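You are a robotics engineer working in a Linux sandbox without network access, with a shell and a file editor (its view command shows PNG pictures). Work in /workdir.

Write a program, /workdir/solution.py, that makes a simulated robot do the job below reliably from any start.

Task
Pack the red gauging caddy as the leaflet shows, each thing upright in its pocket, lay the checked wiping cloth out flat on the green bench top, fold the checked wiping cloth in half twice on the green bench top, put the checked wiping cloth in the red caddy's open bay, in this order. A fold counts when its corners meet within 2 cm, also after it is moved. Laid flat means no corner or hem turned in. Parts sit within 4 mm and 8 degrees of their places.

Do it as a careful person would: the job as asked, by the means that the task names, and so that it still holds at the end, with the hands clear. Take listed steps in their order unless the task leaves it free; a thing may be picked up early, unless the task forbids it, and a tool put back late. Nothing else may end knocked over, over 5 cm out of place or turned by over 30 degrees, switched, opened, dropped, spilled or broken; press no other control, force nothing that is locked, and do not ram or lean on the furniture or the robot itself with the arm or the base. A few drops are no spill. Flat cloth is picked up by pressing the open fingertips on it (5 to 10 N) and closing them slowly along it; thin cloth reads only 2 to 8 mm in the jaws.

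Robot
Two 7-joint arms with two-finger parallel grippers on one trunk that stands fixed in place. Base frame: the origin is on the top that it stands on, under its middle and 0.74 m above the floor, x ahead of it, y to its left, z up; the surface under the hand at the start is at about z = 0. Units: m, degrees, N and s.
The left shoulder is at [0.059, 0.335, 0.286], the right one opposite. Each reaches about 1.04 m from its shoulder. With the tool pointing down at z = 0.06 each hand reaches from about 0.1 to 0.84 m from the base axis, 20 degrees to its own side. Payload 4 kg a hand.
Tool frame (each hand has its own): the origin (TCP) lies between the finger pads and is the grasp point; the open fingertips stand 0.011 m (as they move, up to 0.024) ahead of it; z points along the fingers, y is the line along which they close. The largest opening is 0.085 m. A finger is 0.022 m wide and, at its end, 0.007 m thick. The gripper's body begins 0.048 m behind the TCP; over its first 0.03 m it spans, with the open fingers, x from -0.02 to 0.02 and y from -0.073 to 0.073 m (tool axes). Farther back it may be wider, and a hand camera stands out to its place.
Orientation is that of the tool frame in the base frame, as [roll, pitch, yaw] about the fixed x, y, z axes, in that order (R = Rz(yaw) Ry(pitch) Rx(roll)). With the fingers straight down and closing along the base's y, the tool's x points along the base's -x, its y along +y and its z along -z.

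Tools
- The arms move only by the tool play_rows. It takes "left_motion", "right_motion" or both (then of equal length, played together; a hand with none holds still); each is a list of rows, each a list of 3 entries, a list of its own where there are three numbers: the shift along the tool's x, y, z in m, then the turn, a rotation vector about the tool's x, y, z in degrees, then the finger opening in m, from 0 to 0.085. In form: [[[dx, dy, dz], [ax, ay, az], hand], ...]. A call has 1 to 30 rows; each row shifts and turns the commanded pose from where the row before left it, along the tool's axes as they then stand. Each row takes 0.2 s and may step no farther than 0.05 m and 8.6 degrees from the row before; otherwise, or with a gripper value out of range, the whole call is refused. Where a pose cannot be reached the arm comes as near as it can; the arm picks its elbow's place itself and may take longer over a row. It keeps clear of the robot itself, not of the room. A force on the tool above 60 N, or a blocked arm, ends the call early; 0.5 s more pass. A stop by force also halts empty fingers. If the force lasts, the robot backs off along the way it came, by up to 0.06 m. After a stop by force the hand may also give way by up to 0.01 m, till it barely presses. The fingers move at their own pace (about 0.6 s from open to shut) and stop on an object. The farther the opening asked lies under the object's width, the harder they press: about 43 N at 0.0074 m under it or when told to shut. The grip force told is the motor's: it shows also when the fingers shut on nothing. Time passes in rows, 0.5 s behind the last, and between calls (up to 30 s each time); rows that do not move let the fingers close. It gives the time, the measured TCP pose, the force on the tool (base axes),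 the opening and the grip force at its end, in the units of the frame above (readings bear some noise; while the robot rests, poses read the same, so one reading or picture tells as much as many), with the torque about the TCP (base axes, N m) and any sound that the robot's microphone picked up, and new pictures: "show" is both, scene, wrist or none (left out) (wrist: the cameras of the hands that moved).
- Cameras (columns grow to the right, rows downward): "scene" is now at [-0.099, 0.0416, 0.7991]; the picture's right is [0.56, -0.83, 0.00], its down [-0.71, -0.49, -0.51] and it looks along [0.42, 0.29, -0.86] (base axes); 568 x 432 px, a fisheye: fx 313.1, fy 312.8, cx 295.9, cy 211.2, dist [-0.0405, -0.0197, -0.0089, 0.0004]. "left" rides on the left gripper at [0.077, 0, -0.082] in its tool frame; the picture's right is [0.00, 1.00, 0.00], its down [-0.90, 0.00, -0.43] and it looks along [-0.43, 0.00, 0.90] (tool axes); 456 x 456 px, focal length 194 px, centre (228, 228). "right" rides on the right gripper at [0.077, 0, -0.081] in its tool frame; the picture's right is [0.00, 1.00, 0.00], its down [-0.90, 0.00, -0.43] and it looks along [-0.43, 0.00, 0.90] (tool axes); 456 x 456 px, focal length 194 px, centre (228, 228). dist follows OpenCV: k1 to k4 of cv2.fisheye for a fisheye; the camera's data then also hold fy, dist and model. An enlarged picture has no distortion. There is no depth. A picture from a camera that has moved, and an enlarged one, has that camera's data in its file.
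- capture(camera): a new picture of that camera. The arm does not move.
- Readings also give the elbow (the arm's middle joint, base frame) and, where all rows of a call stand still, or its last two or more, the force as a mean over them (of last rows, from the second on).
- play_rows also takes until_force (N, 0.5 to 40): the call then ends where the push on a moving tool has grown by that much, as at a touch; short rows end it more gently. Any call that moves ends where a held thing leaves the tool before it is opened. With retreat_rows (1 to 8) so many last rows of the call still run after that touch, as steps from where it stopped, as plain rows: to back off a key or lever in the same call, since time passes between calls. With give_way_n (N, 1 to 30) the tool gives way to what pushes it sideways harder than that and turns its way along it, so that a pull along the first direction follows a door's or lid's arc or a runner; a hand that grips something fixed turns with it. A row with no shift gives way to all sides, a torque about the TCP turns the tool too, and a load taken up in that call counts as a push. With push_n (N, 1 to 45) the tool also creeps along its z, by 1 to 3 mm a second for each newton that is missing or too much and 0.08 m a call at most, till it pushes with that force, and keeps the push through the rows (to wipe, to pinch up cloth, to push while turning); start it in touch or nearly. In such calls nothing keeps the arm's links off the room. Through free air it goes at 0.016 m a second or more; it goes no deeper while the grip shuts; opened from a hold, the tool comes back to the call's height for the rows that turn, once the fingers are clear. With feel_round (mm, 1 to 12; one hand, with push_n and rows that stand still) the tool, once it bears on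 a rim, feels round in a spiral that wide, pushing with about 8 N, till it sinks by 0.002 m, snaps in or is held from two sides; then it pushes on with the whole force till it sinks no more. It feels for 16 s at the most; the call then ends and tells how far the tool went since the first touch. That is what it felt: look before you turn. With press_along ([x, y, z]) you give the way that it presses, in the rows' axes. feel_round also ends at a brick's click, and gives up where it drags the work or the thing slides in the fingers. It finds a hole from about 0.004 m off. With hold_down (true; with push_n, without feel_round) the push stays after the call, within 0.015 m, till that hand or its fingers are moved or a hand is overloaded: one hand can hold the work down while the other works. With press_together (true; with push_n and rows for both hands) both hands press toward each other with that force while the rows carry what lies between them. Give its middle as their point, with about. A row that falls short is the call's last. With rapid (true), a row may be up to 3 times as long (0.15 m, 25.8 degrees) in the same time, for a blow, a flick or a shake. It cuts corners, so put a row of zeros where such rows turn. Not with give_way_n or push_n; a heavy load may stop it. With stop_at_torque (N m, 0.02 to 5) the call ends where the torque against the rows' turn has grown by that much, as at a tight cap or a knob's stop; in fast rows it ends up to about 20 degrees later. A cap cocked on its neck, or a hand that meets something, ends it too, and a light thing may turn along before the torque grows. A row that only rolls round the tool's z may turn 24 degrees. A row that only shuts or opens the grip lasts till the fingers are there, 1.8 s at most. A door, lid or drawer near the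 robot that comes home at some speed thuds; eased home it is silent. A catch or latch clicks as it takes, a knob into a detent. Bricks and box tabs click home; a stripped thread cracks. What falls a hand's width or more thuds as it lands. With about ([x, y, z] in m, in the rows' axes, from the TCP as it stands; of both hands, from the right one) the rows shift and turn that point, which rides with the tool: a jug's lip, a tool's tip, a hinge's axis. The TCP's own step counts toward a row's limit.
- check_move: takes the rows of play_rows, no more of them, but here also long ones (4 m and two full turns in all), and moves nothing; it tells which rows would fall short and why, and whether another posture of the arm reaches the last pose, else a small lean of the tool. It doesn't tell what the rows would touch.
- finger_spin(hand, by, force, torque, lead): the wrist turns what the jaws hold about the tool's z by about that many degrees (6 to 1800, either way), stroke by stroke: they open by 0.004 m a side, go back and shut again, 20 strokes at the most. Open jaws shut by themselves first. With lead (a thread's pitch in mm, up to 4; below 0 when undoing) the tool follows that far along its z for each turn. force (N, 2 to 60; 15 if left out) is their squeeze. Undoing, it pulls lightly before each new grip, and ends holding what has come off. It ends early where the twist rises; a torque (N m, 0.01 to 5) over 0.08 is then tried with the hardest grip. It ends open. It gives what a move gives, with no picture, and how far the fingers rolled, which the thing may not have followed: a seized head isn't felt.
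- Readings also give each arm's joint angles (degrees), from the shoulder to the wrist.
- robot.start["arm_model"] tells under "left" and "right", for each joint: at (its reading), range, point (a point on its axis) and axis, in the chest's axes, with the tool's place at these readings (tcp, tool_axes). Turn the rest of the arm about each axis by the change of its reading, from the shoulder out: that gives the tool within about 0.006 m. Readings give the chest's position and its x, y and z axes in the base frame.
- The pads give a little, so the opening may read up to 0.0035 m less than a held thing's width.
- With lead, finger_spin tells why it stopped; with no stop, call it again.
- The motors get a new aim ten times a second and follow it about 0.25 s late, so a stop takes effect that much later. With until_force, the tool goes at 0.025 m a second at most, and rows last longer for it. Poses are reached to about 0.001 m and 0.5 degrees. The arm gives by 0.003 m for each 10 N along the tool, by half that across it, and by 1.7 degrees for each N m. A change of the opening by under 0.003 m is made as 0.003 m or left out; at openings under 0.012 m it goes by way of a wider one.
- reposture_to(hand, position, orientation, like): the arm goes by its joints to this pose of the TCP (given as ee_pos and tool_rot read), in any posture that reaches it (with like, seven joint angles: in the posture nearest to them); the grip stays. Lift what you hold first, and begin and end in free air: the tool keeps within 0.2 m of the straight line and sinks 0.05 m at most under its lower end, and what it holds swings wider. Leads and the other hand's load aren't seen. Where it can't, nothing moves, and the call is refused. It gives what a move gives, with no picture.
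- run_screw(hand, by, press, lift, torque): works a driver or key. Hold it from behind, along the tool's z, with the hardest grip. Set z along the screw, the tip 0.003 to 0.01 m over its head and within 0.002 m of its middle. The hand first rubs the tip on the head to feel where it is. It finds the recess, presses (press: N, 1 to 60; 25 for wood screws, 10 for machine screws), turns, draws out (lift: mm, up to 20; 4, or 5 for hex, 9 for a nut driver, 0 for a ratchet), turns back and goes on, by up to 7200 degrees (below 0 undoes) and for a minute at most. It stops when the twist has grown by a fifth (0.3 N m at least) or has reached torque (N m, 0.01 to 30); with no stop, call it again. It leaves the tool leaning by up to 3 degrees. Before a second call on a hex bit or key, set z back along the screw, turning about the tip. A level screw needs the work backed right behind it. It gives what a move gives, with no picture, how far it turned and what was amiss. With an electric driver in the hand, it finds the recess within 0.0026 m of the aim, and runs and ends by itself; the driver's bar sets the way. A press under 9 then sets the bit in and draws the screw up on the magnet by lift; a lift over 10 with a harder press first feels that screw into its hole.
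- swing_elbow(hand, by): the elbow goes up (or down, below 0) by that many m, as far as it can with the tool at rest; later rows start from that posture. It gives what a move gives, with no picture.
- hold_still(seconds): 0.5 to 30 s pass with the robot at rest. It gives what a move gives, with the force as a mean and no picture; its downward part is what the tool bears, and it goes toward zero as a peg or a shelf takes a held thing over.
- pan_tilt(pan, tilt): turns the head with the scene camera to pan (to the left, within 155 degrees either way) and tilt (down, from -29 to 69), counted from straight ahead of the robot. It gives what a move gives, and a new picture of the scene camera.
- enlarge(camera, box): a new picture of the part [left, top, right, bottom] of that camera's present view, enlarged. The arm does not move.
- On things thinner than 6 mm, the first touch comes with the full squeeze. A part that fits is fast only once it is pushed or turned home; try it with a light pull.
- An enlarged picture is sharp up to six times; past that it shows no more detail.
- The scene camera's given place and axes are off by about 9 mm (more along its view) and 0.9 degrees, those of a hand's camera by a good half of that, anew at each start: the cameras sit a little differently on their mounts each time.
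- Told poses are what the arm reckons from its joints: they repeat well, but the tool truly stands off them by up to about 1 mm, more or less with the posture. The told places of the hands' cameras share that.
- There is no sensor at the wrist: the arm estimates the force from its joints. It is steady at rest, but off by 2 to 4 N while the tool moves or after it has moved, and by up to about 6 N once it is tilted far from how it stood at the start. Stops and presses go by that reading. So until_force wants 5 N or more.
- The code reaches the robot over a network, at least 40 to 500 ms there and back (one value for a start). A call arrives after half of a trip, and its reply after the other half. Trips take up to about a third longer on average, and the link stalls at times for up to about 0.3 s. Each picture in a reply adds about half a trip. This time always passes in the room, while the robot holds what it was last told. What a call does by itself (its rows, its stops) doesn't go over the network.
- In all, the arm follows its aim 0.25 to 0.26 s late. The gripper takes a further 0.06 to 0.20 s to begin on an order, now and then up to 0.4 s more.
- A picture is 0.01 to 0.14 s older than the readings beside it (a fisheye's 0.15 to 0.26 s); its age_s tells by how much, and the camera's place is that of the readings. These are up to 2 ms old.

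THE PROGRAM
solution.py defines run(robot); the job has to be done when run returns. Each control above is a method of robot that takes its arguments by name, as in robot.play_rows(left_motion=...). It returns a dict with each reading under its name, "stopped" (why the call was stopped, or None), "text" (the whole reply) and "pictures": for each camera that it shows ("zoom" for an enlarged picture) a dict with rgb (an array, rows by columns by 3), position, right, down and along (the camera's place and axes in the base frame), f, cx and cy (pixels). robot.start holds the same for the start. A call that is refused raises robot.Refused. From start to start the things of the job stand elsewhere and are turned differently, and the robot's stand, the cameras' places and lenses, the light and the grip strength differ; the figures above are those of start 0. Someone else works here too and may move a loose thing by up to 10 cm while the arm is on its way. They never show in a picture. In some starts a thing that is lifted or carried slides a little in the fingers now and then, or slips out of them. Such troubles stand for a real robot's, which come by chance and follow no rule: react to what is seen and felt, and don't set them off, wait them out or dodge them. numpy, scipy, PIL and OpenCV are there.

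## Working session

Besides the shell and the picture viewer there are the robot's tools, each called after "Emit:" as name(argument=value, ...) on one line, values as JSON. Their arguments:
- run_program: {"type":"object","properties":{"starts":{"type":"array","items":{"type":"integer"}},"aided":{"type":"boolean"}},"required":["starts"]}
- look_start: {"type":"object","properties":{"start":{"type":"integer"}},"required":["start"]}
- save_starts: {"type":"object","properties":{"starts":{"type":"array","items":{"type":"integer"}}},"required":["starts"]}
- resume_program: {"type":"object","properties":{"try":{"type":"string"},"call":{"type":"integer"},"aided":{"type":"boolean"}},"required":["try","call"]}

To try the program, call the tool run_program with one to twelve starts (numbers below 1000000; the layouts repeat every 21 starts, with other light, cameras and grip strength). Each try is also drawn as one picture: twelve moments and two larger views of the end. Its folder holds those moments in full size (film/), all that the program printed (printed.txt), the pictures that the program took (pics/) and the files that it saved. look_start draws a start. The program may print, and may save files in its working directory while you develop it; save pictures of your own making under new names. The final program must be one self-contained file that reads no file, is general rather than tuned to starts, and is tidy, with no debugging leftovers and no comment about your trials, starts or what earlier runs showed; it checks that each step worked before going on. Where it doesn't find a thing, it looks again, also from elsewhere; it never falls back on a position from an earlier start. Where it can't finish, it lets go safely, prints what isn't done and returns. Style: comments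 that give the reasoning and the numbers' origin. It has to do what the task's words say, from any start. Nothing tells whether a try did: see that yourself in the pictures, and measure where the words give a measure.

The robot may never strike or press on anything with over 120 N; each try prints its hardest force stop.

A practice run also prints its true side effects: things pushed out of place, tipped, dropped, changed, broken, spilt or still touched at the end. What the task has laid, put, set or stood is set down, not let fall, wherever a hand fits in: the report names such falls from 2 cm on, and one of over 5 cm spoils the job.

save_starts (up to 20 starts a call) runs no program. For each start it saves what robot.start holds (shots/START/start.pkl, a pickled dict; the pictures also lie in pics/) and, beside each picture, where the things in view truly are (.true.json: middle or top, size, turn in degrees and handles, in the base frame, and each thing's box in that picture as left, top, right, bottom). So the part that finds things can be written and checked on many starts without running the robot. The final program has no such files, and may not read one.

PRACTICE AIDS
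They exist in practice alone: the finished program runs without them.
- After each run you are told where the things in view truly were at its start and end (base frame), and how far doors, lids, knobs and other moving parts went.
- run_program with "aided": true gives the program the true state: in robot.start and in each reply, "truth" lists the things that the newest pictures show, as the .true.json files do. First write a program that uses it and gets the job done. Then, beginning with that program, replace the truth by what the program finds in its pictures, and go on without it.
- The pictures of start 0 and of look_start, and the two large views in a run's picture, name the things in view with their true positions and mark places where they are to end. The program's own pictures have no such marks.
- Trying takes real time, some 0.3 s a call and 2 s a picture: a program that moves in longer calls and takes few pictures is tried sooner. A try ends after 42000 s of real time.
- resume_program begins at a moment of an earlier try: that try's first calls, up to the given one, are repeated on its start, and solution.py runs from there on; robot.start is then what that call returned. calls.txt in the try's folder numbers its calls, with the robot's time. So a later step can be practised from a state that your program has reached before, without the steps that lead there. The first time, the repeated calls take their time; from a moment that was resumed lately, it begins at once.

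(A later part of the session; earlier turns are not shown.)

```bash
cd /workdir; ls; wc -l src/*.py; cat src/p6*.py
```

```text
cl.sh
col.py
cv.py
dev.py
devc.py
e1.py
e10.py
e11.py
e12.py
e13.py
e14.py
e15.py
e16.py
e17.py
e18.py
e19.py
e2.py
e20.py
e21.py
e22.py
e3.py
e4.py
e5.py
e6.py
e7.py
e8.py
e9.py
fake.py
fake2.py
ik.py
kin.py
lg.sh
lib0.py
lib1.py
lib2.py
lib3.py
lib4.py
lib5.py
lib6.py
meas.py
mk.py
mk2.py
mm.py
mn.py
mont.py
off.py
pf.py
pics
pl.sh
plan.py
prof.py
runs
shots
sm.sh
solution.py
spyl.py
src
src_029
src_030
src_034
src_036
start0
t1.py
t10.py
t11.py
t12.py
t13.py
t14.py
t15.py
t16.py
t17.py
t18.py
t19.py
t2.py
t20.py
t21.py
t22.py
t23.py
t24.py
t25.py
t26.py
t27.py
t28.py
t29.py
t3.py
t30.py
t31.py
t32.py
t33.py
t4.py
t5.py
t6.py
t7.py
t8.py
t9.py
vt.py
x1.py
x2.py
x3.py
x4.py
   325 src/p0.py
   162 src/p1.py
   395 src/p2.py
   789 src/p3.py
   171 src/p4.py
   186 src/p5.py
   242 src/p6.py
    50 src/p9.py
  2320 total


# ---------------------------------------------------------------- folding and stowing

# The first fold: the pinches' way as pairs of how far they are across the bench
# and how high. The cloth hangs free from 0.155 on.
HANGING = ((-0.01, 0.04), (-0.06, 0.11), (-0.11, 0.155), (-0.135, 0.155))
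# Laying it down, with a third figure for how far the hands have rolled over with it.
LAYING = ((-0.135, 0.143), (-0.085, 0.133), (-0.04, 0.11, 0.4), (0, 0.07, 0.8), (0.028, 0.033, 1), (0.04, 0.016, 1))
LEAVING = ((0.052, 0.036, 0.8), (0.04, 0.05))
# The pinched ridge stays standing; a pass of the open fingers lays it over.
BRUSHING = ((0.028, 0.009), (0.08, 0.009), (0.08, 0.06))
ROLL = {"left": 35, "right": 18}
HEM_INSET = {"left": 0.0125, "right": 0.021}
MID_SHIFT = {"left": -0.002, "right": -0.002}
# The second fold: the share of the way, the height, the tool's pitch and twist, and a
# shift toward the first crease. Pitch and twist make the gripped edge's long free end
# flop forward; the shift lands that end outside the crease, so it cannot tuck under.
PAGE_TURN = ((0.02, 0.016, 45, 2, 0), (0.07, 0.03, 85, 15, 0), (0.165, 0.045, 115, 25, 0), (0.29, 0.075, 135, 25, 0),
             (0.395, 0.105, 140, 25, 0), (0.51, 0.122, 135, 25, 0), (0.64, 0.12, 125, 12, 0.008),
             (0.775, 0.1, 120, 0, 0.024), (0.875, 0.075, 120, -4, 0.03), (0.95, 0.05, 120, 0, 0.014),
             (0.985, 0.03, 120, 0, 0.002), (1, 0.018, 120, 0, 0))
# Lifting the packet off the bench by an edge: its way inward, its height, and the tool's pitch.
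HANG_RISE = ((0.002, 0.018, 45), (0.01, 0.038, 80), (0.028, 0.06, 90), (0.055, 0.087, 90), (0.09, 0.112, 90),
             (0.115, 0.16, 90), (0.1, 0.22, 90))
# Into the bay: how far the fingertips are toward its outer wall from its middle, and how high.
STOWING = ((0.174, 0.22), (0.164, 0.185), (0.104, 0.165), (0.044, 0.125), (-0.008, 0.07), (-0.052, 0.016))
PAGE_GRIP, STOW_GRIP = 0.05, 0.018


class Folder(Spreader):
    """Folds the flat cloth twice and lays it in the bay."""

    def place_sheet(self, view):
        """Slide the flat cloth until the right hand reaches the middle of its near hem.
        The fingers lead by 0.07: a flat cloth that is turned on the spot rucks up."""
        bench, goal = self.room.bench, self.spot_at(0.073, 0.216)
        for _ in range(7):
            sheet = view.sheet()
            if not view.fills(sheet, SHEET):
                view = self.spread()
                continue
            turn = np.clip(sheet.yaw - bench.yaw, 3, 20) + bench.yaw - sheet.yaw
            shift = goal + towards(sheet.yaw + turn) * SIDE / 2 - sheet.at
            if abs(shift @ bench.u) < 0.008 and abs(shift @ bench.v) < 0.014 and abs(turn) < 5:
                return view, sheet
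            lead = unit(shift) * 0.07
            self.slide(sheet.at + lead, left_of(lead), [(sheet.at + shift + yawed(turn) @ lead, 1.6 * turn)])
            view = self.see_cloth(sheet.at + shift)
        raise GiveUp("the cloth could not be laid flat within reach of both hands")

    def pinch_hem(self, hand, sheet, sides, rot):
        """Pinch up the middle of the far hem (left hand) or the near one (right), and
        give that place, or None. The hand's camera finds it by the checks, to 0.001."""
        rig, end = self.rig, 1 if hand == "left" else -1
        middle = Place(sheet.world([end * SIDE / 2, 0, 0.002]), sheet.yaw)
        checks = patch((-0.004 * end, -0.055 * end), (-CHECK, CHECK), 0, 20)
        for _ in range(2):
            self.travel(hand, fingers_at(middle.at, rot) - rot[:, 2] * 0.12, rot, OPEN)
            view = TopView(rig.look_closely(hand, rig.look(hand), middle.world(checks * 1.3)), middle.at, 0.1, 0.0005)
            better, agreement = match_checks(view, middle, checks, sides)
            middle = better if agreement > 0.5 else middle
            point = flat(middle.world([-end * HEM_INSET[hand], MID_SHIFT[hand], 0]))
            if 0.0017 < self.pinch(hand, point, rot, 0.038) < 0.006:
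                return point
            self.undo_pinch(hand)
        return None

    def undo_pinch(self, hand):
        """Opening while they press, the fingertips draw the ridge flat again."""
        rot = self.rig.pose(hand)[1]
        self.rig.jaws(hand, np.arange(0.012, 0.05, 0.009), push_n=6, press_along=(rot.T @ -UP).tolist())
        self.rig.move(hand, [(self.rig.pose(hand)[0] + UP * 0.05, None, None)], step=0.015)

    def hem_attitudes(self, yaw, lean):
        """Both hands lean toward the robot, to reach; their cameras are on the far side."""
        return [attitude(yaw + 180, -towards(yaw) * angle) for angle in (18, lean)]

    def pinch_hems(self, view):
        """Both hands' pinches: their places, and how far the right hand leans."""
        for _ in range(3):
            view, sheet = self.place_sheet(view)
            near = sheet.world([0.016 - SIDE / 2, 0, 0])
            lean = next((angle for angle in range(38, 48) for rot in self.hem_attitudes(sheet.yaw, angle)[1:]
                         if in_reach("right", fingers_at(near, rot), rot)), 48)
            left_rot, right_rot = self.hem_attitudes(sheet.yaw, lean)
            sides = view.blue_sides(sheet)
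            far = self.pinch_hem("left", sheet, sides, left_rot)
            if far is not None:
                near = self.pinch_hem("right", sheet, sides, right_rot)
                if near is not None:
                    return far, near, lean
                self.undo_pinch("left")
                self.park("right")
            view = self.see_cloth(sheet.at)
        raise GiveUp("the cloth could not be pinched for its first fold")

    def fold_once(self, view):
        """Pinch the middles of two opposite hems, lift until the halves hang side by
        side, and lay them down sideways. They then match by their own weight."""
        rig, bench = self.rig, self.room.bench
        far, near, lean = self.pinch_hems(view)
        span, yaw = length(far - near) - 0.002, bearing(far - near)
        spot, spot_yaw = self.spot_at(0.085, 0.225), bench.yaw + 10

        def go(stations, step, opening, shares=itertools.repeat(1)):
            ways = {hand: [] for hand in HANDS}
            for (across, height, *rolled), share in zip(stations, shares):
                point = near + (spot - near) * share + towards(spot_yaw + 90) * across + UP * height
                heading = yaw + (spot_yaw - yaw) * share
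                rots = self.hem_attitudes(heading, lean + (44 - lean) * share + 3 * sum(rolled))
                for hand, rot, out in zip(HANDS, rots, (span, 0)):
                    rot = tilted(towards(heading + 90) * ROLL[hand] * sum(rolled)) @ rot
                    ways[hand].append((fingers_at(point + towards(heading) * out, rot), rot, opening))
            rig.play(rig.rows(ways, step, 8))

        go(HANGING, 0.02, 0.0, shares=(0, 0.5, 1, 1))
        go(LAYING, 0.012, 0.0)
        go(LAYING[-1:] * 4, 0.02, 0.04)
        go(LEAVING, 0.015, 0.04)
        go(BRUSHING, 0.012, 0.04)
        self.park("right")
        return self.see_cloth(Place(spot, spot_yaw).world([0.14, -0.035, 0])), spot_yaw

    def slide_to_edge(self, view, size, yaw, goal):
        """Slide and turn the folded cloth, which lies at about that yaw, to a place
        at the bench's edge. It turns while it is still 0.05 inside."""
        bench = self.room.bench
        for _ in range(5):
            place = view.rectangle(size, yaw + np.arange(-15, 16, 3))
            if not view.fills(place, size):
                raise GiveUp("the cloth's fold is not neat")
            turn, shift = wrap(goal.yaw - place.yaw), goal.at - place.at
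            # Every slide shifts the layers a little, so the limits are wide.
            if abs(turn) < 8 and -0.005 < shift @ bench.v < 0.004 and abs(shift @ bench.u) < 0.02:
                return place
            legs = [(goal.at, turn)]
            if abs(turn) > 20:
                # The packet swings on by 2 degrees as it goes over the edge.
                turn -= 2 * (size == PACKET)
                legs = [(goal.at - bench.v * 0.05 + bench.u * 0.025 * (size == STRIP), turn), (goal.at, turn)]
            self.slide(place.at, towards(place.yaw), legs)
            view, yaw = self.see_cloth(goal.at), goal.yaw
        raise GiveUp("the cloth could not be slid to the bench's edge")

    def on_edge(self, point, inward):
        """Where the fingertips belong on a line across the bench's edge: so far
        outside that the lower finger, 0.022 wide, just misses the bench."""
        bench = self.room.bench
        clear = bench.edge + 0.0005 + 0.011 * abs(inward @ bench.u)
        return point + inward * (clear - point @ bench.v) / (inward @ bench.v)

    def grip_overhang(self, point, inward, pitch, opening):
        """Take all layers by their faces where they jut over the bench's edge, with the
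        tool nearly level. Gives the tool's heading, or None if it holds nothing."""
        rig, heading = self.rig, heading_across(point, inward)
        rot = attitude(heading, inward * (pitch - 90))
        grip = fingers_at(point, rot)
        outside = grip - inward * 0.035
        self.travel("left", outside + UP * 0.1, rot, opening)
        rig.move("left", [(outside + UP * height, rot, None) for height in (0.05, 0, -0.004)])
        rig.move("left", [(grip - UP * 0.004, rot, None)], step=0.02)
        rig.move("left", [(grip - UP * 0.002, rot, 0.04), (grip, rot, 0.02)] + [(grip, rot, 0.0)] * 4)
        if 0.001 < rig.width("left") < 0.015:
            return heading
        rig.move("left", [(grip, rot, opening)] * 3 + [(outside, rot, None), (outside + UP * 0.1, rot, None)], step=0.02)
        return None

    def fold_again(self, view, yaw):
        """Slide the strip's far end over the bench's edge, take it there, and turn it
        like a page until its corners lie on those of the other end."""
        rig, bench = self.rig, self.room.bench
        # 0.025 of overhang stands out stiffly; from 0.03 on it droops. The lower
        # layer juts out 0.007 farther than the upper one.
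        goal = Place(self.spot_at(0.179, SIDE / 2 - 0.018), bench.yaw + 90)
        for _ in range(3):
            strip = self.slide_to_edge(view, STRIP, yaw, goal)
            inward, spine = -towards(strip.yaw), towards(strip.yaw + 90)
            lying = strip.world([0.005 - SIDE / 2, 0.004 - STRIP[1] / 2 + PAGE_GRIP, 0])
            start = self.on_edge(lying, inward)
            heading = self.grip_overhang(start + UP * 0.002, inward, 15, 0.06)
            if heading is not None:
                break
            view, yaw = self.see_cloth(goal.at), goal.yaw
        else:
            raise GiveUp("the cloth could not be gripped for its second fold")
        # The jaws hold what lies beyond their tips, and that much they stop short.
        end = lying - spine * 0.003 - inward * (SIDE - length(start - lying) + 0.004)
        way = []
        for share, height, pitch, twist, aside in PAGE_TURN:
            rot = attitude(heading + twist, inward * (pitch - 90))
            way.append((fingers_at(start + (end - start) * share + spine * aside + UP * height, rot), rot, None))
        rig.move("left", way, step=0.015)
        point, rot = rig.pose("left")
        back = point - rot[:, 2] * 0.045
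        rig.move("left", [(point, rot, 0.038)] * 3 + [(back, rot, None), (back + UP * 0.04, rot, None)], step=0.015)
        return self.see_cloth(strip.world([-SIDE / 4, 0, 0])), strip.yaw

    def stow(self, view, yaw):
        """Take the packet by its four long hems, so that its layers cannot shift, let
        it hang, and draw it in over the bay's outer wall, which keeps it flat."""
        rig, bench, caddy = self.rig, self.room.bench, self.room.caddy
        goal = Place(self.spot_at(0.154, PACKET[0] / 2 - 0.023), bench.yaw + 180)
        for _ in range(3):
            packet = self.slide_to_edge(view, PACKET, yaw, goal)
            inward = towards(packet.yaw + 90)
            start = self.on_edge(packet.world([-STOW_GRIP, 0, 0]), inward)
            heading = self.grip_overhang(start + UP * 0.004, inward, 12, 0.065)
            if heading is not None:
                break
            view, yaw = self.see_cloth(goal.at), goal.yaw
        else:
            raise GiveUp("the folded cloth could not be gripped")
        way = []
        for gone, height, pitch in HANG_RISE:
            rot = attitude(heading, inward * (pitch - 90))
            way.append((fingers_at(start + inward * gone + UP * height, rot), rot, None))
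        rig.move("left", way, step=0.015)
        heading += wrap(caddy.yaw + 180 - packet.yaw)
        bay, outward = caddy.world(BAY_MIDDLE), towards(caddy.yaw + 90)
        tips = [bay + bench.u * STOW_GRIP + outward * out + UP * height for out, height in STOWING]
        rots = [attitude(heading, lean_to_reach("left", tip + UP * fingertip(0))) for tip in tips]
        way = [(fingers_at(tip, rot), rot, None) for tip, rot in zip(tips, rots)]
        rig.move("left", [(way[0][0] + bench.u * 0.11 - outward * 0.03, rots[0], None)] + way[:2], step=0.025)
        rig.move("left", way[2:], step=0.013)
        # As the jaws open the hand gives way, so that the inner finger stays put.
        point, rot = rig.pose("left")
        free = point + UP * 0.003 + outward * 0.016
        rig.move("left", [(point + outward * 0.007, rot, 0.018)] + [(free, rot, 0.036)] * 3
                 + [(free + UP * 0.08, rot, None)], step=0.012)

    def is_stowed(self):
        """Whether cloth covers a packet's worth of the bay's red floor, and none of its rim."""
        rig, caddy = self.rig, self.room.caddy
        bay = caddy.world(BAY_MIDDLE)
        self.travel("left", *self.viewpoint("left", bay, 0.33), OPEN)
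        view = TopView(rig.look_closely("left", rig.look("left"), bay + rings((0.15, 0))), bay, 0.2, 0.001, 0.015)
        cloth = view.seen & (view.warm < 0.12) & (view.green > -0.08) & (view.green < 0.065) & (view.light > -0.8)
        floor = caddy.world(BAY_MIDDLE + patch((-0.095, 0.095), (-0.095, 0.095), 0.015, 40))
        rim = caddy.world(BAY_MIDDLE + np.vstack([patch((-0.1, 0.1), (0.1, 0.1), CADDY_SIZE[2], 20)]
                                                 + [patch((x, x), (-0.08, 0.1), CADDY_SIZE[2], 20) for x in (-0.1, 0.1)]))
        return view.read(cloth, floor).mean() * 0.19 ** 2 > 0.8 * (SIDE / 2) ** 2 and view.read(cloth, rim).mean() < 0.2
```

```bash
cd /workdir; cat x4.py; cat dev.py; cat devc.py; cat mk2.py; cat e21.py e22.py
```

```text
def run(robot):
    global PAGE_TURN
    v = ticket(12, 'x44'); k = (.7, 1, 1.25)[v % 3]
    log('VAR', v, 'aside x', k)
    PAGE_TURN = tuple(s[:4] + (s[4] * k,) for s in PAGE_TURN)
    rig = DEV['rig'] = Rig(Spy(robot)); w = DEV['worker'] = Job(rig)
    w.pack = lambda: w.survey(first=True)
    for part in (w.do, w.finish):
        try: part()
        except GiveUp as e: log('GIVEUP', e)
        except Exception: log(traceback.format_exc())
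    log('TODO', w.to_do, 'real', time.time() - T0)


# ======== development hooks (never in the final file)
import json, time, os, functools, traceback
np.set_printoptions(precision=1, suppress=True, linewidth=220)
LOG = open('log.txt', 'w'); DAT = open('data.jsonl', 'w'); T0 = time.time(); DEV = {'truth': {}, 'n': 0, 'depth': 0}
BM = np.array([[1, 1, 0], [-1, 1, 0], [0, 0, 2 ** .5]]) / 2 ** .5
def log(*a): print('%5.1f' % DEV.get('t', 0), *a, file=LOG, flush=True)
def mm(x): return ','.join('%.1f' % (k * 1000) for k in x)
def show(x):
    if isinstance(x, Thing): return '<%s %s>' % (x.kind.name, mm(x.place.at))
    if isinstance(x, Kind): return x.name
    if isinstance(x, Place): return '(%s y%.1f)' % (mm(x.at), x.yaw)
    if isinstance(x, Grip): return 'G(%s tip%.0f sl%.0f tilt%d %d>%d m%.1f)' % (x.hand, x.tip * 1000, x.slack * 1000, x.tilt, x.taking, x.putting, x.merit * 1000)
    if isinstance(x, np.ndarray): return mm(x) if x.ndim == 1 and len(x) < 7 else '[..]'
    if isinstance(x, (tuple, list)): return '[' + ' '.join(show(k) for k in x[:6]) + ']'
    if isinstance(x, (float, np.floating)): return '%.4g' % x
    if isinstance(x, (bool, np.bool_, int, str, np.integer)) or x is None: return str(x)
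    return '_'
def trace(owner, *names):
    for name in names:
        def wrapf(f, name=name):
            @functools.wraps(f)
            def g(*a, **k):
                before = ' '.join(s for s in map(show, a) if s != '_'); r = f(*a, **k); log(name, before, '->', show(r)); return r
            return g
        if owner is None: globals()[name] = wrapf(globals()[name])
        else: setattr(owner, name, wrapf(getattr(owner, name)))
def ticket(n, tag):
    for i in range(100):
        try: os.mkdir('/tmp/ticket_%s_%d' % (tag, i)); return i % n
        except FileExistsError: pass
class Spy:
    def __init__(s, robot): s.r = robot; s.start = robot.start; s.Refused = robot.Refused; s.last = robot.start; s.seen(robot.start)
    def seen(s, r):
        used = set()
        for t in r.get('truth') or []:
            if 'centre' in t and 'cloth' not in t['name']:
                old = DEV['truth'].setdefault(t['name'], []); c = np.array(t['centre'])
                if len(old) < (2 if 'bottle' in t['name'] else 1) and all(length(o['centre'] - c) > .03 for o in old): old.append(t); continue
                if 'bottle' in t['name']:
                    allb = [x for x in r['truth'] if x['name'] == t['name']]
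                    if len(allb) == 2: DEV['truth'][t['name']] = allb
                    if t['tilt'] > 5: log('   TRUE bottle tilt', t['tilt'], mm(c))
                    continue
                o = old[0]; d = length(o['centre'] - c)
                if d > .0025 or abs(o['tilt'] - t['tilt']) > 2:
                    if t['foot_top_z'][0] < .004 or t['tilt'] > 3 or t['name'] in ('gauging caddy', 'leaflet'): log('   TRUE', t['name'], mm(o['centre']), '>', mm(c), 'tilt', t['tilt'], 'yaw', t['yaw'], 'foot', t['foot_top_z'][0])
                    old[0] = t
            elif 'cloth' in t['name']: DEV['cloth'] = t
    def __getattr__(s, name):
        def call(**k):
            r = getattr(s.r, name)(**k); DEV['n'] += 1
            if name == 'check_move':
                bad = [x for key, x in r.items() if 'short' in key]
                if bad: log('   check', str(bad)[:110])
                return r
            if 't' in r: DEV['t'] = r['t']
            if 'left_ee_pos' in r: s.last = r
            s.seen(r)
            if name == 'play_rows' and (r['stopped'] or 'feel_round' in k or 'until_force' in k and DEV.get('verbose')):
                h = 'left' if 'left_motion' in k else 'right'
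                log('   #%d' % DEV['n'], h, 'feel' if 'feel_round' in k else '', mm(r[h + '_ee_pos']), 'w %.1f' % (r[h + '_grip_width'] * 1000), 'F', np.array(r[h + '_ft_force']), str(r['stopped'])[:70])
            for cam, p in (r.get('pictures') or {}).items():
                c = k.get('camera', cam); f = 'p%03d_%s%s.png' % (DEV['n'], c, 'Z' if cam == 'zoom' else '')
                cv2.imwrite(f, p['rgb'][:, :, ::-1])
                print(json.dumps(dict(file=f, camera=c, t=DEV.get('t'), tag=DEV.get('tag'), mount=DEV['rig'].mount[c].tolist() if 'rig' in DEV else None, rot=s.last.get(c + '_tool_rot'), pos=s.last.get(c + '_ee_pos'), width=s.last.get(c + '_grip_width'), truth=r.get('truth'),
                                      cam={a: np.array(x).tolist() for a, x in p.items() if a != 'rgb'}), default=lambda x: np.array(x).tolist()), file=DAT, flush=True)
            return r
        return call
_move = Rig.move
def move(self, hand, way, *a, **k):
    r = _move(self, hand, way, *a, **k); e = self.pose(hand)[0] - way[-1][0]
    if not r and length(e) > .008 and 'push_n' not in k: log('   SHORT', hand, mm(e), self.last[hand + '_joint angles'])
    return r
Rig.move = move
def truth_err(thing):
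    T = DEV['truth'].get(thing.kind.name, [])
    return min((flat(thing.place.at - t['centre']) for t in T), key=length)[:2] if T else []
# ---- cloth hooks
def C(): return np.array(DEV['cloth']['own_corners']) if 'cloth' in DEV else np.zeros((4, 3))
def uvz(p): return ','.join('%.0f' % (k * 1000) for k in np.asarray(p) @ BM.T)
def cl(tag):
    c = C(); t = DEV.get('cloth', {}); D = np.linalg.norm(c[:, None] - c[None], axis=2) * 1000
    if D.max() < 90: s = 'SPREAD %.0f (01 %.0f 02 %.0f 03 %.0f 12 %.0f 13 %.0f 23 %.0f)' % (D.max(), D[0, 1], D[0, 2], D[0, 3], D[1, 2], D[1, 3], D[2, 3])
    elif max(D[0, 3], D[1, 2]) < 90:
        e = unit(flat(c[0] + c[3] - c[1] - c[2])); d = left_of(e); s = 'PAIRS 2-1 %.0f,%.0f 3-0 %.0f,%.0f len %.0f' % (*(np.array([e, d]) @ (c[2] - c[1]) * 1000), *(np.array([e, d]) @ (c[3] - c[0]) * 1000), length(c[0] + c[3] - c[1] - c[2]) * 500)
    else: s = ''
    log('  CL', tag, s, ' '.join(uvz(p) for p in c), 'open', t.get('lies_open'), 'top', t.get('top_z'))
def after(owner, name, post, pre=None):
    f = getattr(owner, name)
    @functools.wraps(f)
    def g(*a, **k):
        if pre: pre(*a, **k)
        r = f(*a, **k); post(r, *a, **k); return r
    setattr(owner, name, g)
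def tagged(owner, *names):
    for name in names: after(owner, name, lambda *a, **k: None, lambda *a, name=name, **k: (DEV.__setitem__('tag', name), log('==', name)))
tagged(Spreader, 'spread'); tagged(Folder, 'fold_once', 'fold_again', 'stow')
after(Spreader, 'see_cloth', lambda v, s, c: (log('see #%d' % DEV['n'], 'area %.2f' % (v.area / SIDE ** 2), 'mid', uvz(v.middle), 'edge %.1f' % (s.room.bench.edge * 1000), 'byaw %.1f' % s.room.bench.yaw,
      'edge err %.1f' % (((s.room.bench.at(v.middle @ s.room.bench.u, s.room.bench.edge) @ BM.T)[1] - .289) * 1000)), cl('seen')))
def rect_log(p, v, size, yaws):
    if size != SHEET: log('  rect', uvz(p.at), 'yaw %.1f' % (p.yaw - 45), 'true in rect', ' '.join('%.0f,%.0f' % tuple(q[:2] * 1000) for q in p.local(C())))
after(ClothView, 'rectangle', rect_log)
after(ClothView, 'sheet', lambda p, v: log('  sheet', uvz(p.at), 'yaw %.1f' % (p.yaw - 45), 'true in sheet', ' '.join('%.0f,%.0f' % tuple(q[:2] * 1000) for q in p.local(C()))))
after(ClothView, 'fills', lambda r, v, p, size: log('  fills', r, mm(v.shortfalls(p, size)), 'beyond %.1f' % (np.percentile(v.beyond(p, size), 98) * 1000)))
after(ClothView, 'flaps', lambda r, v, p: log('  flaps', ['reach %.0f err %s' % (f.reach * 1000, mm(min((flat(f.tip - c) for c in C()), key=length)[:2])) for f in r]))
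after(Spreader, 'pinch', lambda r, s, h, p, rot, w: log('  pinch', h, uvz(p), 'w %.1f' % (r * 1000)))
after(Spreader, 'slide', lambda r, s, p, line, legs, *a: log('  slide', uvz(p), [(uvz(q), round(float(t))) for q, t in legs]))
after(Spreader, 'turn_back', lambda *a: cl('turned')); after(Spreader, 'brush_out', lambda *a: cl('brushed'))
def hem_log(r, s, hand, sheet, sides, rot):
    if r is None: return log('  hem', hand, 'FAILED')
    r = [r]
    c = DEV['c0']; a, b = sorted(c, key=lambda q: q @ towards(sheet.yaw) * (1 if hand == 'left' else -1))[2:]
    log('  hem', hand, 'sides', sides, 'pinch - true middle', mm(((r[0] - (a + b) / 2) @ yawed(sheet.yaw))[:2]), 'hem len %.0f' % (length(a - b) * 1000), np.round(s.rig.last[hand + '_joint angles']))
after(Folder, 'pinch_hem', hem_log, lambda *a: DEV.__setitem__('c0', C()))
after(Folder, 'grip_overhang', lambda r, s, p, *a: (log('  overhang', uvz(p), 'w %.1f' % (s.rig.width('left') * 1000), r is not None, 'F', np.array(s.rig.last['left_ft_force']) @ BM.T, 'tip', uvz(s.rig.pose('left')[0] + s.rig.pose('left')[1][:, 2] * .024)), cl('gripped')))
after(Folder, 'is_stowed', lambda r, s: (log('stowed', r), cl('END')))
_play = Rig.play
def play(self, rows, **k):
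    w = DEV.get('worker'); ends = {}
    if w and DEV.get('tag') in ('spread', 'fold_once', 'fold_again', 'stow'):
        for hand, rs in rows.items():
            p, R = self.pose(hand); worst = (1, None)
            for sh, tu, op in rs:
                p = p + R @ sh; R = R @ Rotation.from_rotvec(tu, degrees=True).as_matrix(); b = hand_balls(op); m = p + b[:, :3] @ R.T
                room = w.room; gaps = {'leaflet': room.leaflet_gap(m)}
                if DEV['tag'] != 'stow': gaps['caddy'] = box_gap(m, room.caddy, CADDY_SIZE[0] / 2, CADDY_SIZE[1] / 2, CADDY_SIZE[2])
                for t in room.things: gaps[t.kind.name] = t.gap(m)
                for n, g in gaps.items():
                    if (g - b[:, 3]).min() < worst[0]: worst = ((g - b[:, 3]).min(), n)
            ends[hand] = p
            if worst[0] < .01: log('   NEAR', hand, worst[1], '%.0f' % (worst[0] * 1000))
    r = _play(self, rows, **k)
    if len(rows) == 2:
        cl('both')
        for hand in rows:
            e = self.pose(hand)[0] - ends[hand]
            if length(e) > .003: log('   SHORT2', hand, mm(e), np.round(self.last[hand + '_joint angles']), r)
    return r
Rig.play = play
def spy(points):
    rig = DEV['rig']
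    if 'wide' not in DEV: DEV['wide'] = rig.look('scene')
    rig.look_closely('scene', DEV['wide'], points)
trace(None, 'calibrate', 'locate_caddy'); trace(Packer, 'plan', 'take', 'put_in', 'is_seated')
_c = Packer.confirm
def confirm(self, thing, grip):
    e = truth_err(thing); r = _c(self, thing, grip); log('confirm', r, 'err before', mm(e), 'after', mm(truth_err(thing))); return r
Packer.confirm = confirm
_s = Worker.survey
def survey(self, **k):
    _s(self, **k); log('survey', [(t.kind.name[-6:], mm(truth_err(t))) for t in self.room.things if not t.packed], 'missing', [k.name for k in self.missing()], show(self.room.leaflet))
Worker.survey = survey
_p = Packer.put_in
def put_in(self, grip, step):
    log('  held w %.1f' % (self.rig.width(grip.hand) * 1000), 'aim', mm(grip.pose(self.seat(step), grip.putting)[0])); return _p(self, grip, step)
Packer.put_in = put_in
after(Rig, 'untwist', lambda r, s, h, p, rot: log('   untwist', h, DEV['q'], '>', np.round(s.last[h + '_joint angles']), s.is_at(h, p, .01)), lambda s, h, *a: DEV.__setitem__('q', np.round(s.last[h + '_joint angles'])))
# ---- recovery hooks
def true_of(thing):
    T = [t for t in DEV.get('now', []) if t['name'] == thing.kind.name]
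    c = thing.place.world(thing.kind.laid(UP * thing.kind.upright.height / 2))
    if not T: return 'no truth'
    t = min(T, key=lambda t: length(c - t['centre'])); return 'err %s tilt %s yaw %s' % (mm(c - t['centre']), t['tilt'], t['yaw'])
def name_of(k): return k.name + ('/F%d' % FALLEN[k.upright].index(k) if k.fallen else '')
_seen = Spy.seen
def seen(s, r):
    if r.get('truth'): DEV['now'] = r['truth']
    _seen(s, r)
Spy.seen = seen
def strays_log(r, s, view, kind):
    if view.cell < .0007: log('   strays #%d' % DEV['n'], ' | '.join('%s %.3f y%.0f' % (name_of(t.kind)[-6:], sh, wrap(t.place.yaw)) for sh, t in sorted(r, key=lambda x: -x[0])[:4]))
after(Worker, 'strays', strays_log)
after(Worker, 'examine', lambda r, s, kind, p: log('examine', kind.name, mm(p), r, *((name_of(s.room.things[-1].kind), show(s.room.things[-1].place), true_of(s.room.things[-1])) if r else ())))
after(Packer, 'set_down', lambda r, s, thing, grip, goal: log('set_down', mm(goal[0]), 'heading %.0f lean %.0f' % (heading_and_lean(goal[1])[0], length(heading_and_lean(goal[1])[1])), np.round(s.rig.last[grip.hand + '_joint angles'])))
trace(Packer, 'stand_up')
def pinch_pictures(r, s, hand, p, rot, w):
    if DEV.get('tag') == 'fold_once':
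        s.rig.look_closely(hand, s.rig.look(hand), flat(p) + rings((0.11, 0))); cl('pinched %s #%d tip %s' % (hand, DEV['n'], uvz(s.rig.pose(hand)[0] + s.rig.pose(hand)[1][:, 2] * .024)))
after(Spreader, 'pinch', pinch_pictures)
def drops(todo, seed):
    rng = np.random.default_rng(seed); _take = Packer.take
    def take(self, thing, grip):
        r = _take(self, thing, grip); mode = todo.pop(thing.kind, None) if r else None
        if mode is None: return r
        rig, hand = self.rig, grip.hand; point, rot = rig.pose(hand); balls = np.vstack([grip.loaded_balls(thing), hand_balls(OPEN)])
        for _ in range(300):
            way = rng.uniform(0, 360) if mode == 'any' else thing.place.yaw + 180 * rng.integers(2) + 90 * (mode == 'side')
            turned = tilted(towards(way) * (72 if mode == 'side' else 58)) @ rot; at = point + flat(rng.normal(0, .04, 3))
            low = at - UP * ((at + balls[:, :3] @ turned.T)[:, 2] - balls[:, 3]).min() + UP * .015
            W = [(at + UP * .04, rot, None), (at + UP * .04, turned, None), (low, turned, None)]
            if (self.room.clearance([w[0] for w in W], np.array([w[1] for w in W]), balls, but=thing).min() > .012 and 40 < wrist_turn(hand, at, heading_and_lean(turned)[0]) < 320
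                    and length(heading_and_lean(turned)[1]) < 80 and all(in_reach(hand, w[0], w[1]) for w in W) and rig.can_follow(hand, W)):
                rig.move(hand, W); rig.jaws(hand, [OPEN] * 4); rig.move(hand, [(low + UP * .12, turned, None), (at + UP * .06, rot, 0.0)]); rig.jaws(hand, [0.0] * 2)
                log('DROPPED', thing.kind.name, mode, 'top toward %.0f' % wrap(way + 0), mm(low)); return True
        log('NO DROP'); return r
    Packer.take = take
# mk2.py [exp.py] -> solution.py = src/p*.py (+ dev.py + exp)
import sys,glob
s=''.join(open(f).read() for f in sorted(glob.glob('/workdir/src/p*.py')))
if len(sys.argv)>1: s+=open('/workdir/dev.py').read()+''.join(open(f).read() for f in sys.argv[1:])
open('/workdir/solution.py','w').write(s); compile(s,'solution.py','exec')
def C(): return np.array(DEV['cloth']['own_corners']) @ BM.T * 1000
at = lambda u, v, z=0: np.array([u, v, z]) @ BM
def setup(robot):
    rig = DEV['rig'] = Rig(Spy(robot)); rig.metered = {'left', 'scene'}
    w = Folder.__new__(Folder); w.rig = rig
    class R: bench = Bench(44.7, 0, 0, 0, .2924)
    w.room = R
    def travel(hand, p, rot, op=None): rig.move(hand, [(flat(rig.pose(hand)[0]) + UP * max(.16, rig.pose(hand)[0][2]), None, op), (flat(p) + UP * max(.16, p[2]), rot, op), (p, rot, op)]); return True
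    w.travel = travel; return rig, w
SH = []
def watch(rig):
    out = towards(45 + 28); rot = attitude(bearing(-out), -out * 85)
    rig.move('right', [(at(.42, -.1, .5), rot, OPEN)])
def shot(rig, tag):
    if 'wide' not in DEV: DEV['wide'] = rig.look('right'); rig.metered.add('right')
    p = rig.pose('left')[0]; c = np.array([*at(.72, .5 * (p @ BM.T)[1] + .04)[:2], .05])
    im = cv2.resize(rig.look_closely('right', DEV['wide'], c + rings((0.115, 0))).rgb, (300, 300))
    im = np.ascontiguousarray(im.astype(np.uint8)); cv2.putText(im, str(tag), (3, 14), 0, .5, (255, 255, 0), 1); SH.append(im)
def finish(rig, w):
    c = at(.735, .07); w.travel('left', *w.viewpoint('left', c, .25, wrist_turn('left', c, 240)), OPEN)
    im = cv2.resize(rig.look_closely('left', rig.look('left'), c + rings((0.125, 0))).rgb, (300, 300)).astype(np.uint8); SH.append(im)
    while len(SH) % 5: SH.append(SH[0] * 0)
    cv2.imwrite('strip.png', np.vstack([np.hstack(SH[i:i + 5]) for i in range(0, len(SH), 5)])[:, :, ::-1])
    c = C(); d = c - c.mean(0); log('END a', -d[:, 1], 'b', d[:, 0], 'z', c[:, 2], 'max %.0f' % np.linalg.norm(c[:, None] - c[None], axis=2).max(), 'top', DEV['cloth']['top_z'])
def begin(robot, grip):
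    rig, w = setup(robot); strip = Place(at(.736, .146), 88.7 + 45)
    inward, spine = -towards(strip.yaw), towards(strip.yaw + 90)
    lying = strip.world([0.005 - SIDE / 2, 0.004 - STRIP[1] / 2 + grip, 0]); start = w.on_edge(lying, inward)
    heading = w.grip_overhang(start + UP * 0.002, inward, 15, 0.06); log('grip', rig.width('left'), heading, rig.joints('left'))
    end = lying - spine * 0.003 - inward * (SIDE - length(start - lying) + 0.004)
    return rig, w, inward, spine, start, end, heading

def page(robot, grip, stations, shots):
    """stations: (gone or short of the end if negative, height, pitch, aside, twist)"""
    rig, w, inward, spine, start, end, heading = begin(robot, grip)
    if shots: watch(rig)
    total = length(end - start); way = []
    for i, (gone, height, pitch, aside, twist) in enumerate(stations):
        gone = total + gone if gone <= 0 else gone
        rot = attitude(heading + twist, inward * (pitch - 90))
        way.append((fingers_at(start + unit(end - start) * gone + spine * aside + UP * height, rot), rot, None))
        if i in shots: rig.move('left', way, step=.015); way = []; shot(rig, '%d g%.0f h%.0f p%d a%.0f' % (i, gone * 1000, height * 1000, pitch, aside * 1000))
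    if way: rig.move('left', way, step=.015)
    log('joints', rig.joints('left'))
    point, rot = rig.pose("left"); back = point - rot[:, 2] * 0.045
    rig.move("left", [(point, rot, 0.038)] * 3 + [(back, rot, None), (back + UP * 0.04, rot, None)], step=0.015)
    if shots: shot(rig, 'free')
    finish(rig, w)
def run(robot):
    page(robot, .05, [(.005, .016, 45, 0, 2), (.02, .03, 85, 0, 15), (.045, .045, 115, 0, 25), (.08, .075, 135, 0, 25), (.108, .105, 140, 0, 25), (.14, .122, 135, 0, 25), (.175, .12, 125, .008, 12),
        (-.062, .1, 120, .024, 0), (-.034, .075, 120, .03, -4), (-.014, .05, 120, .014, 0), (-.004, .03, 120, .002, 0), (0, .018, 120, 0, 0)], (4, 5, 6, 7, 8, 9, 10, 11))
```

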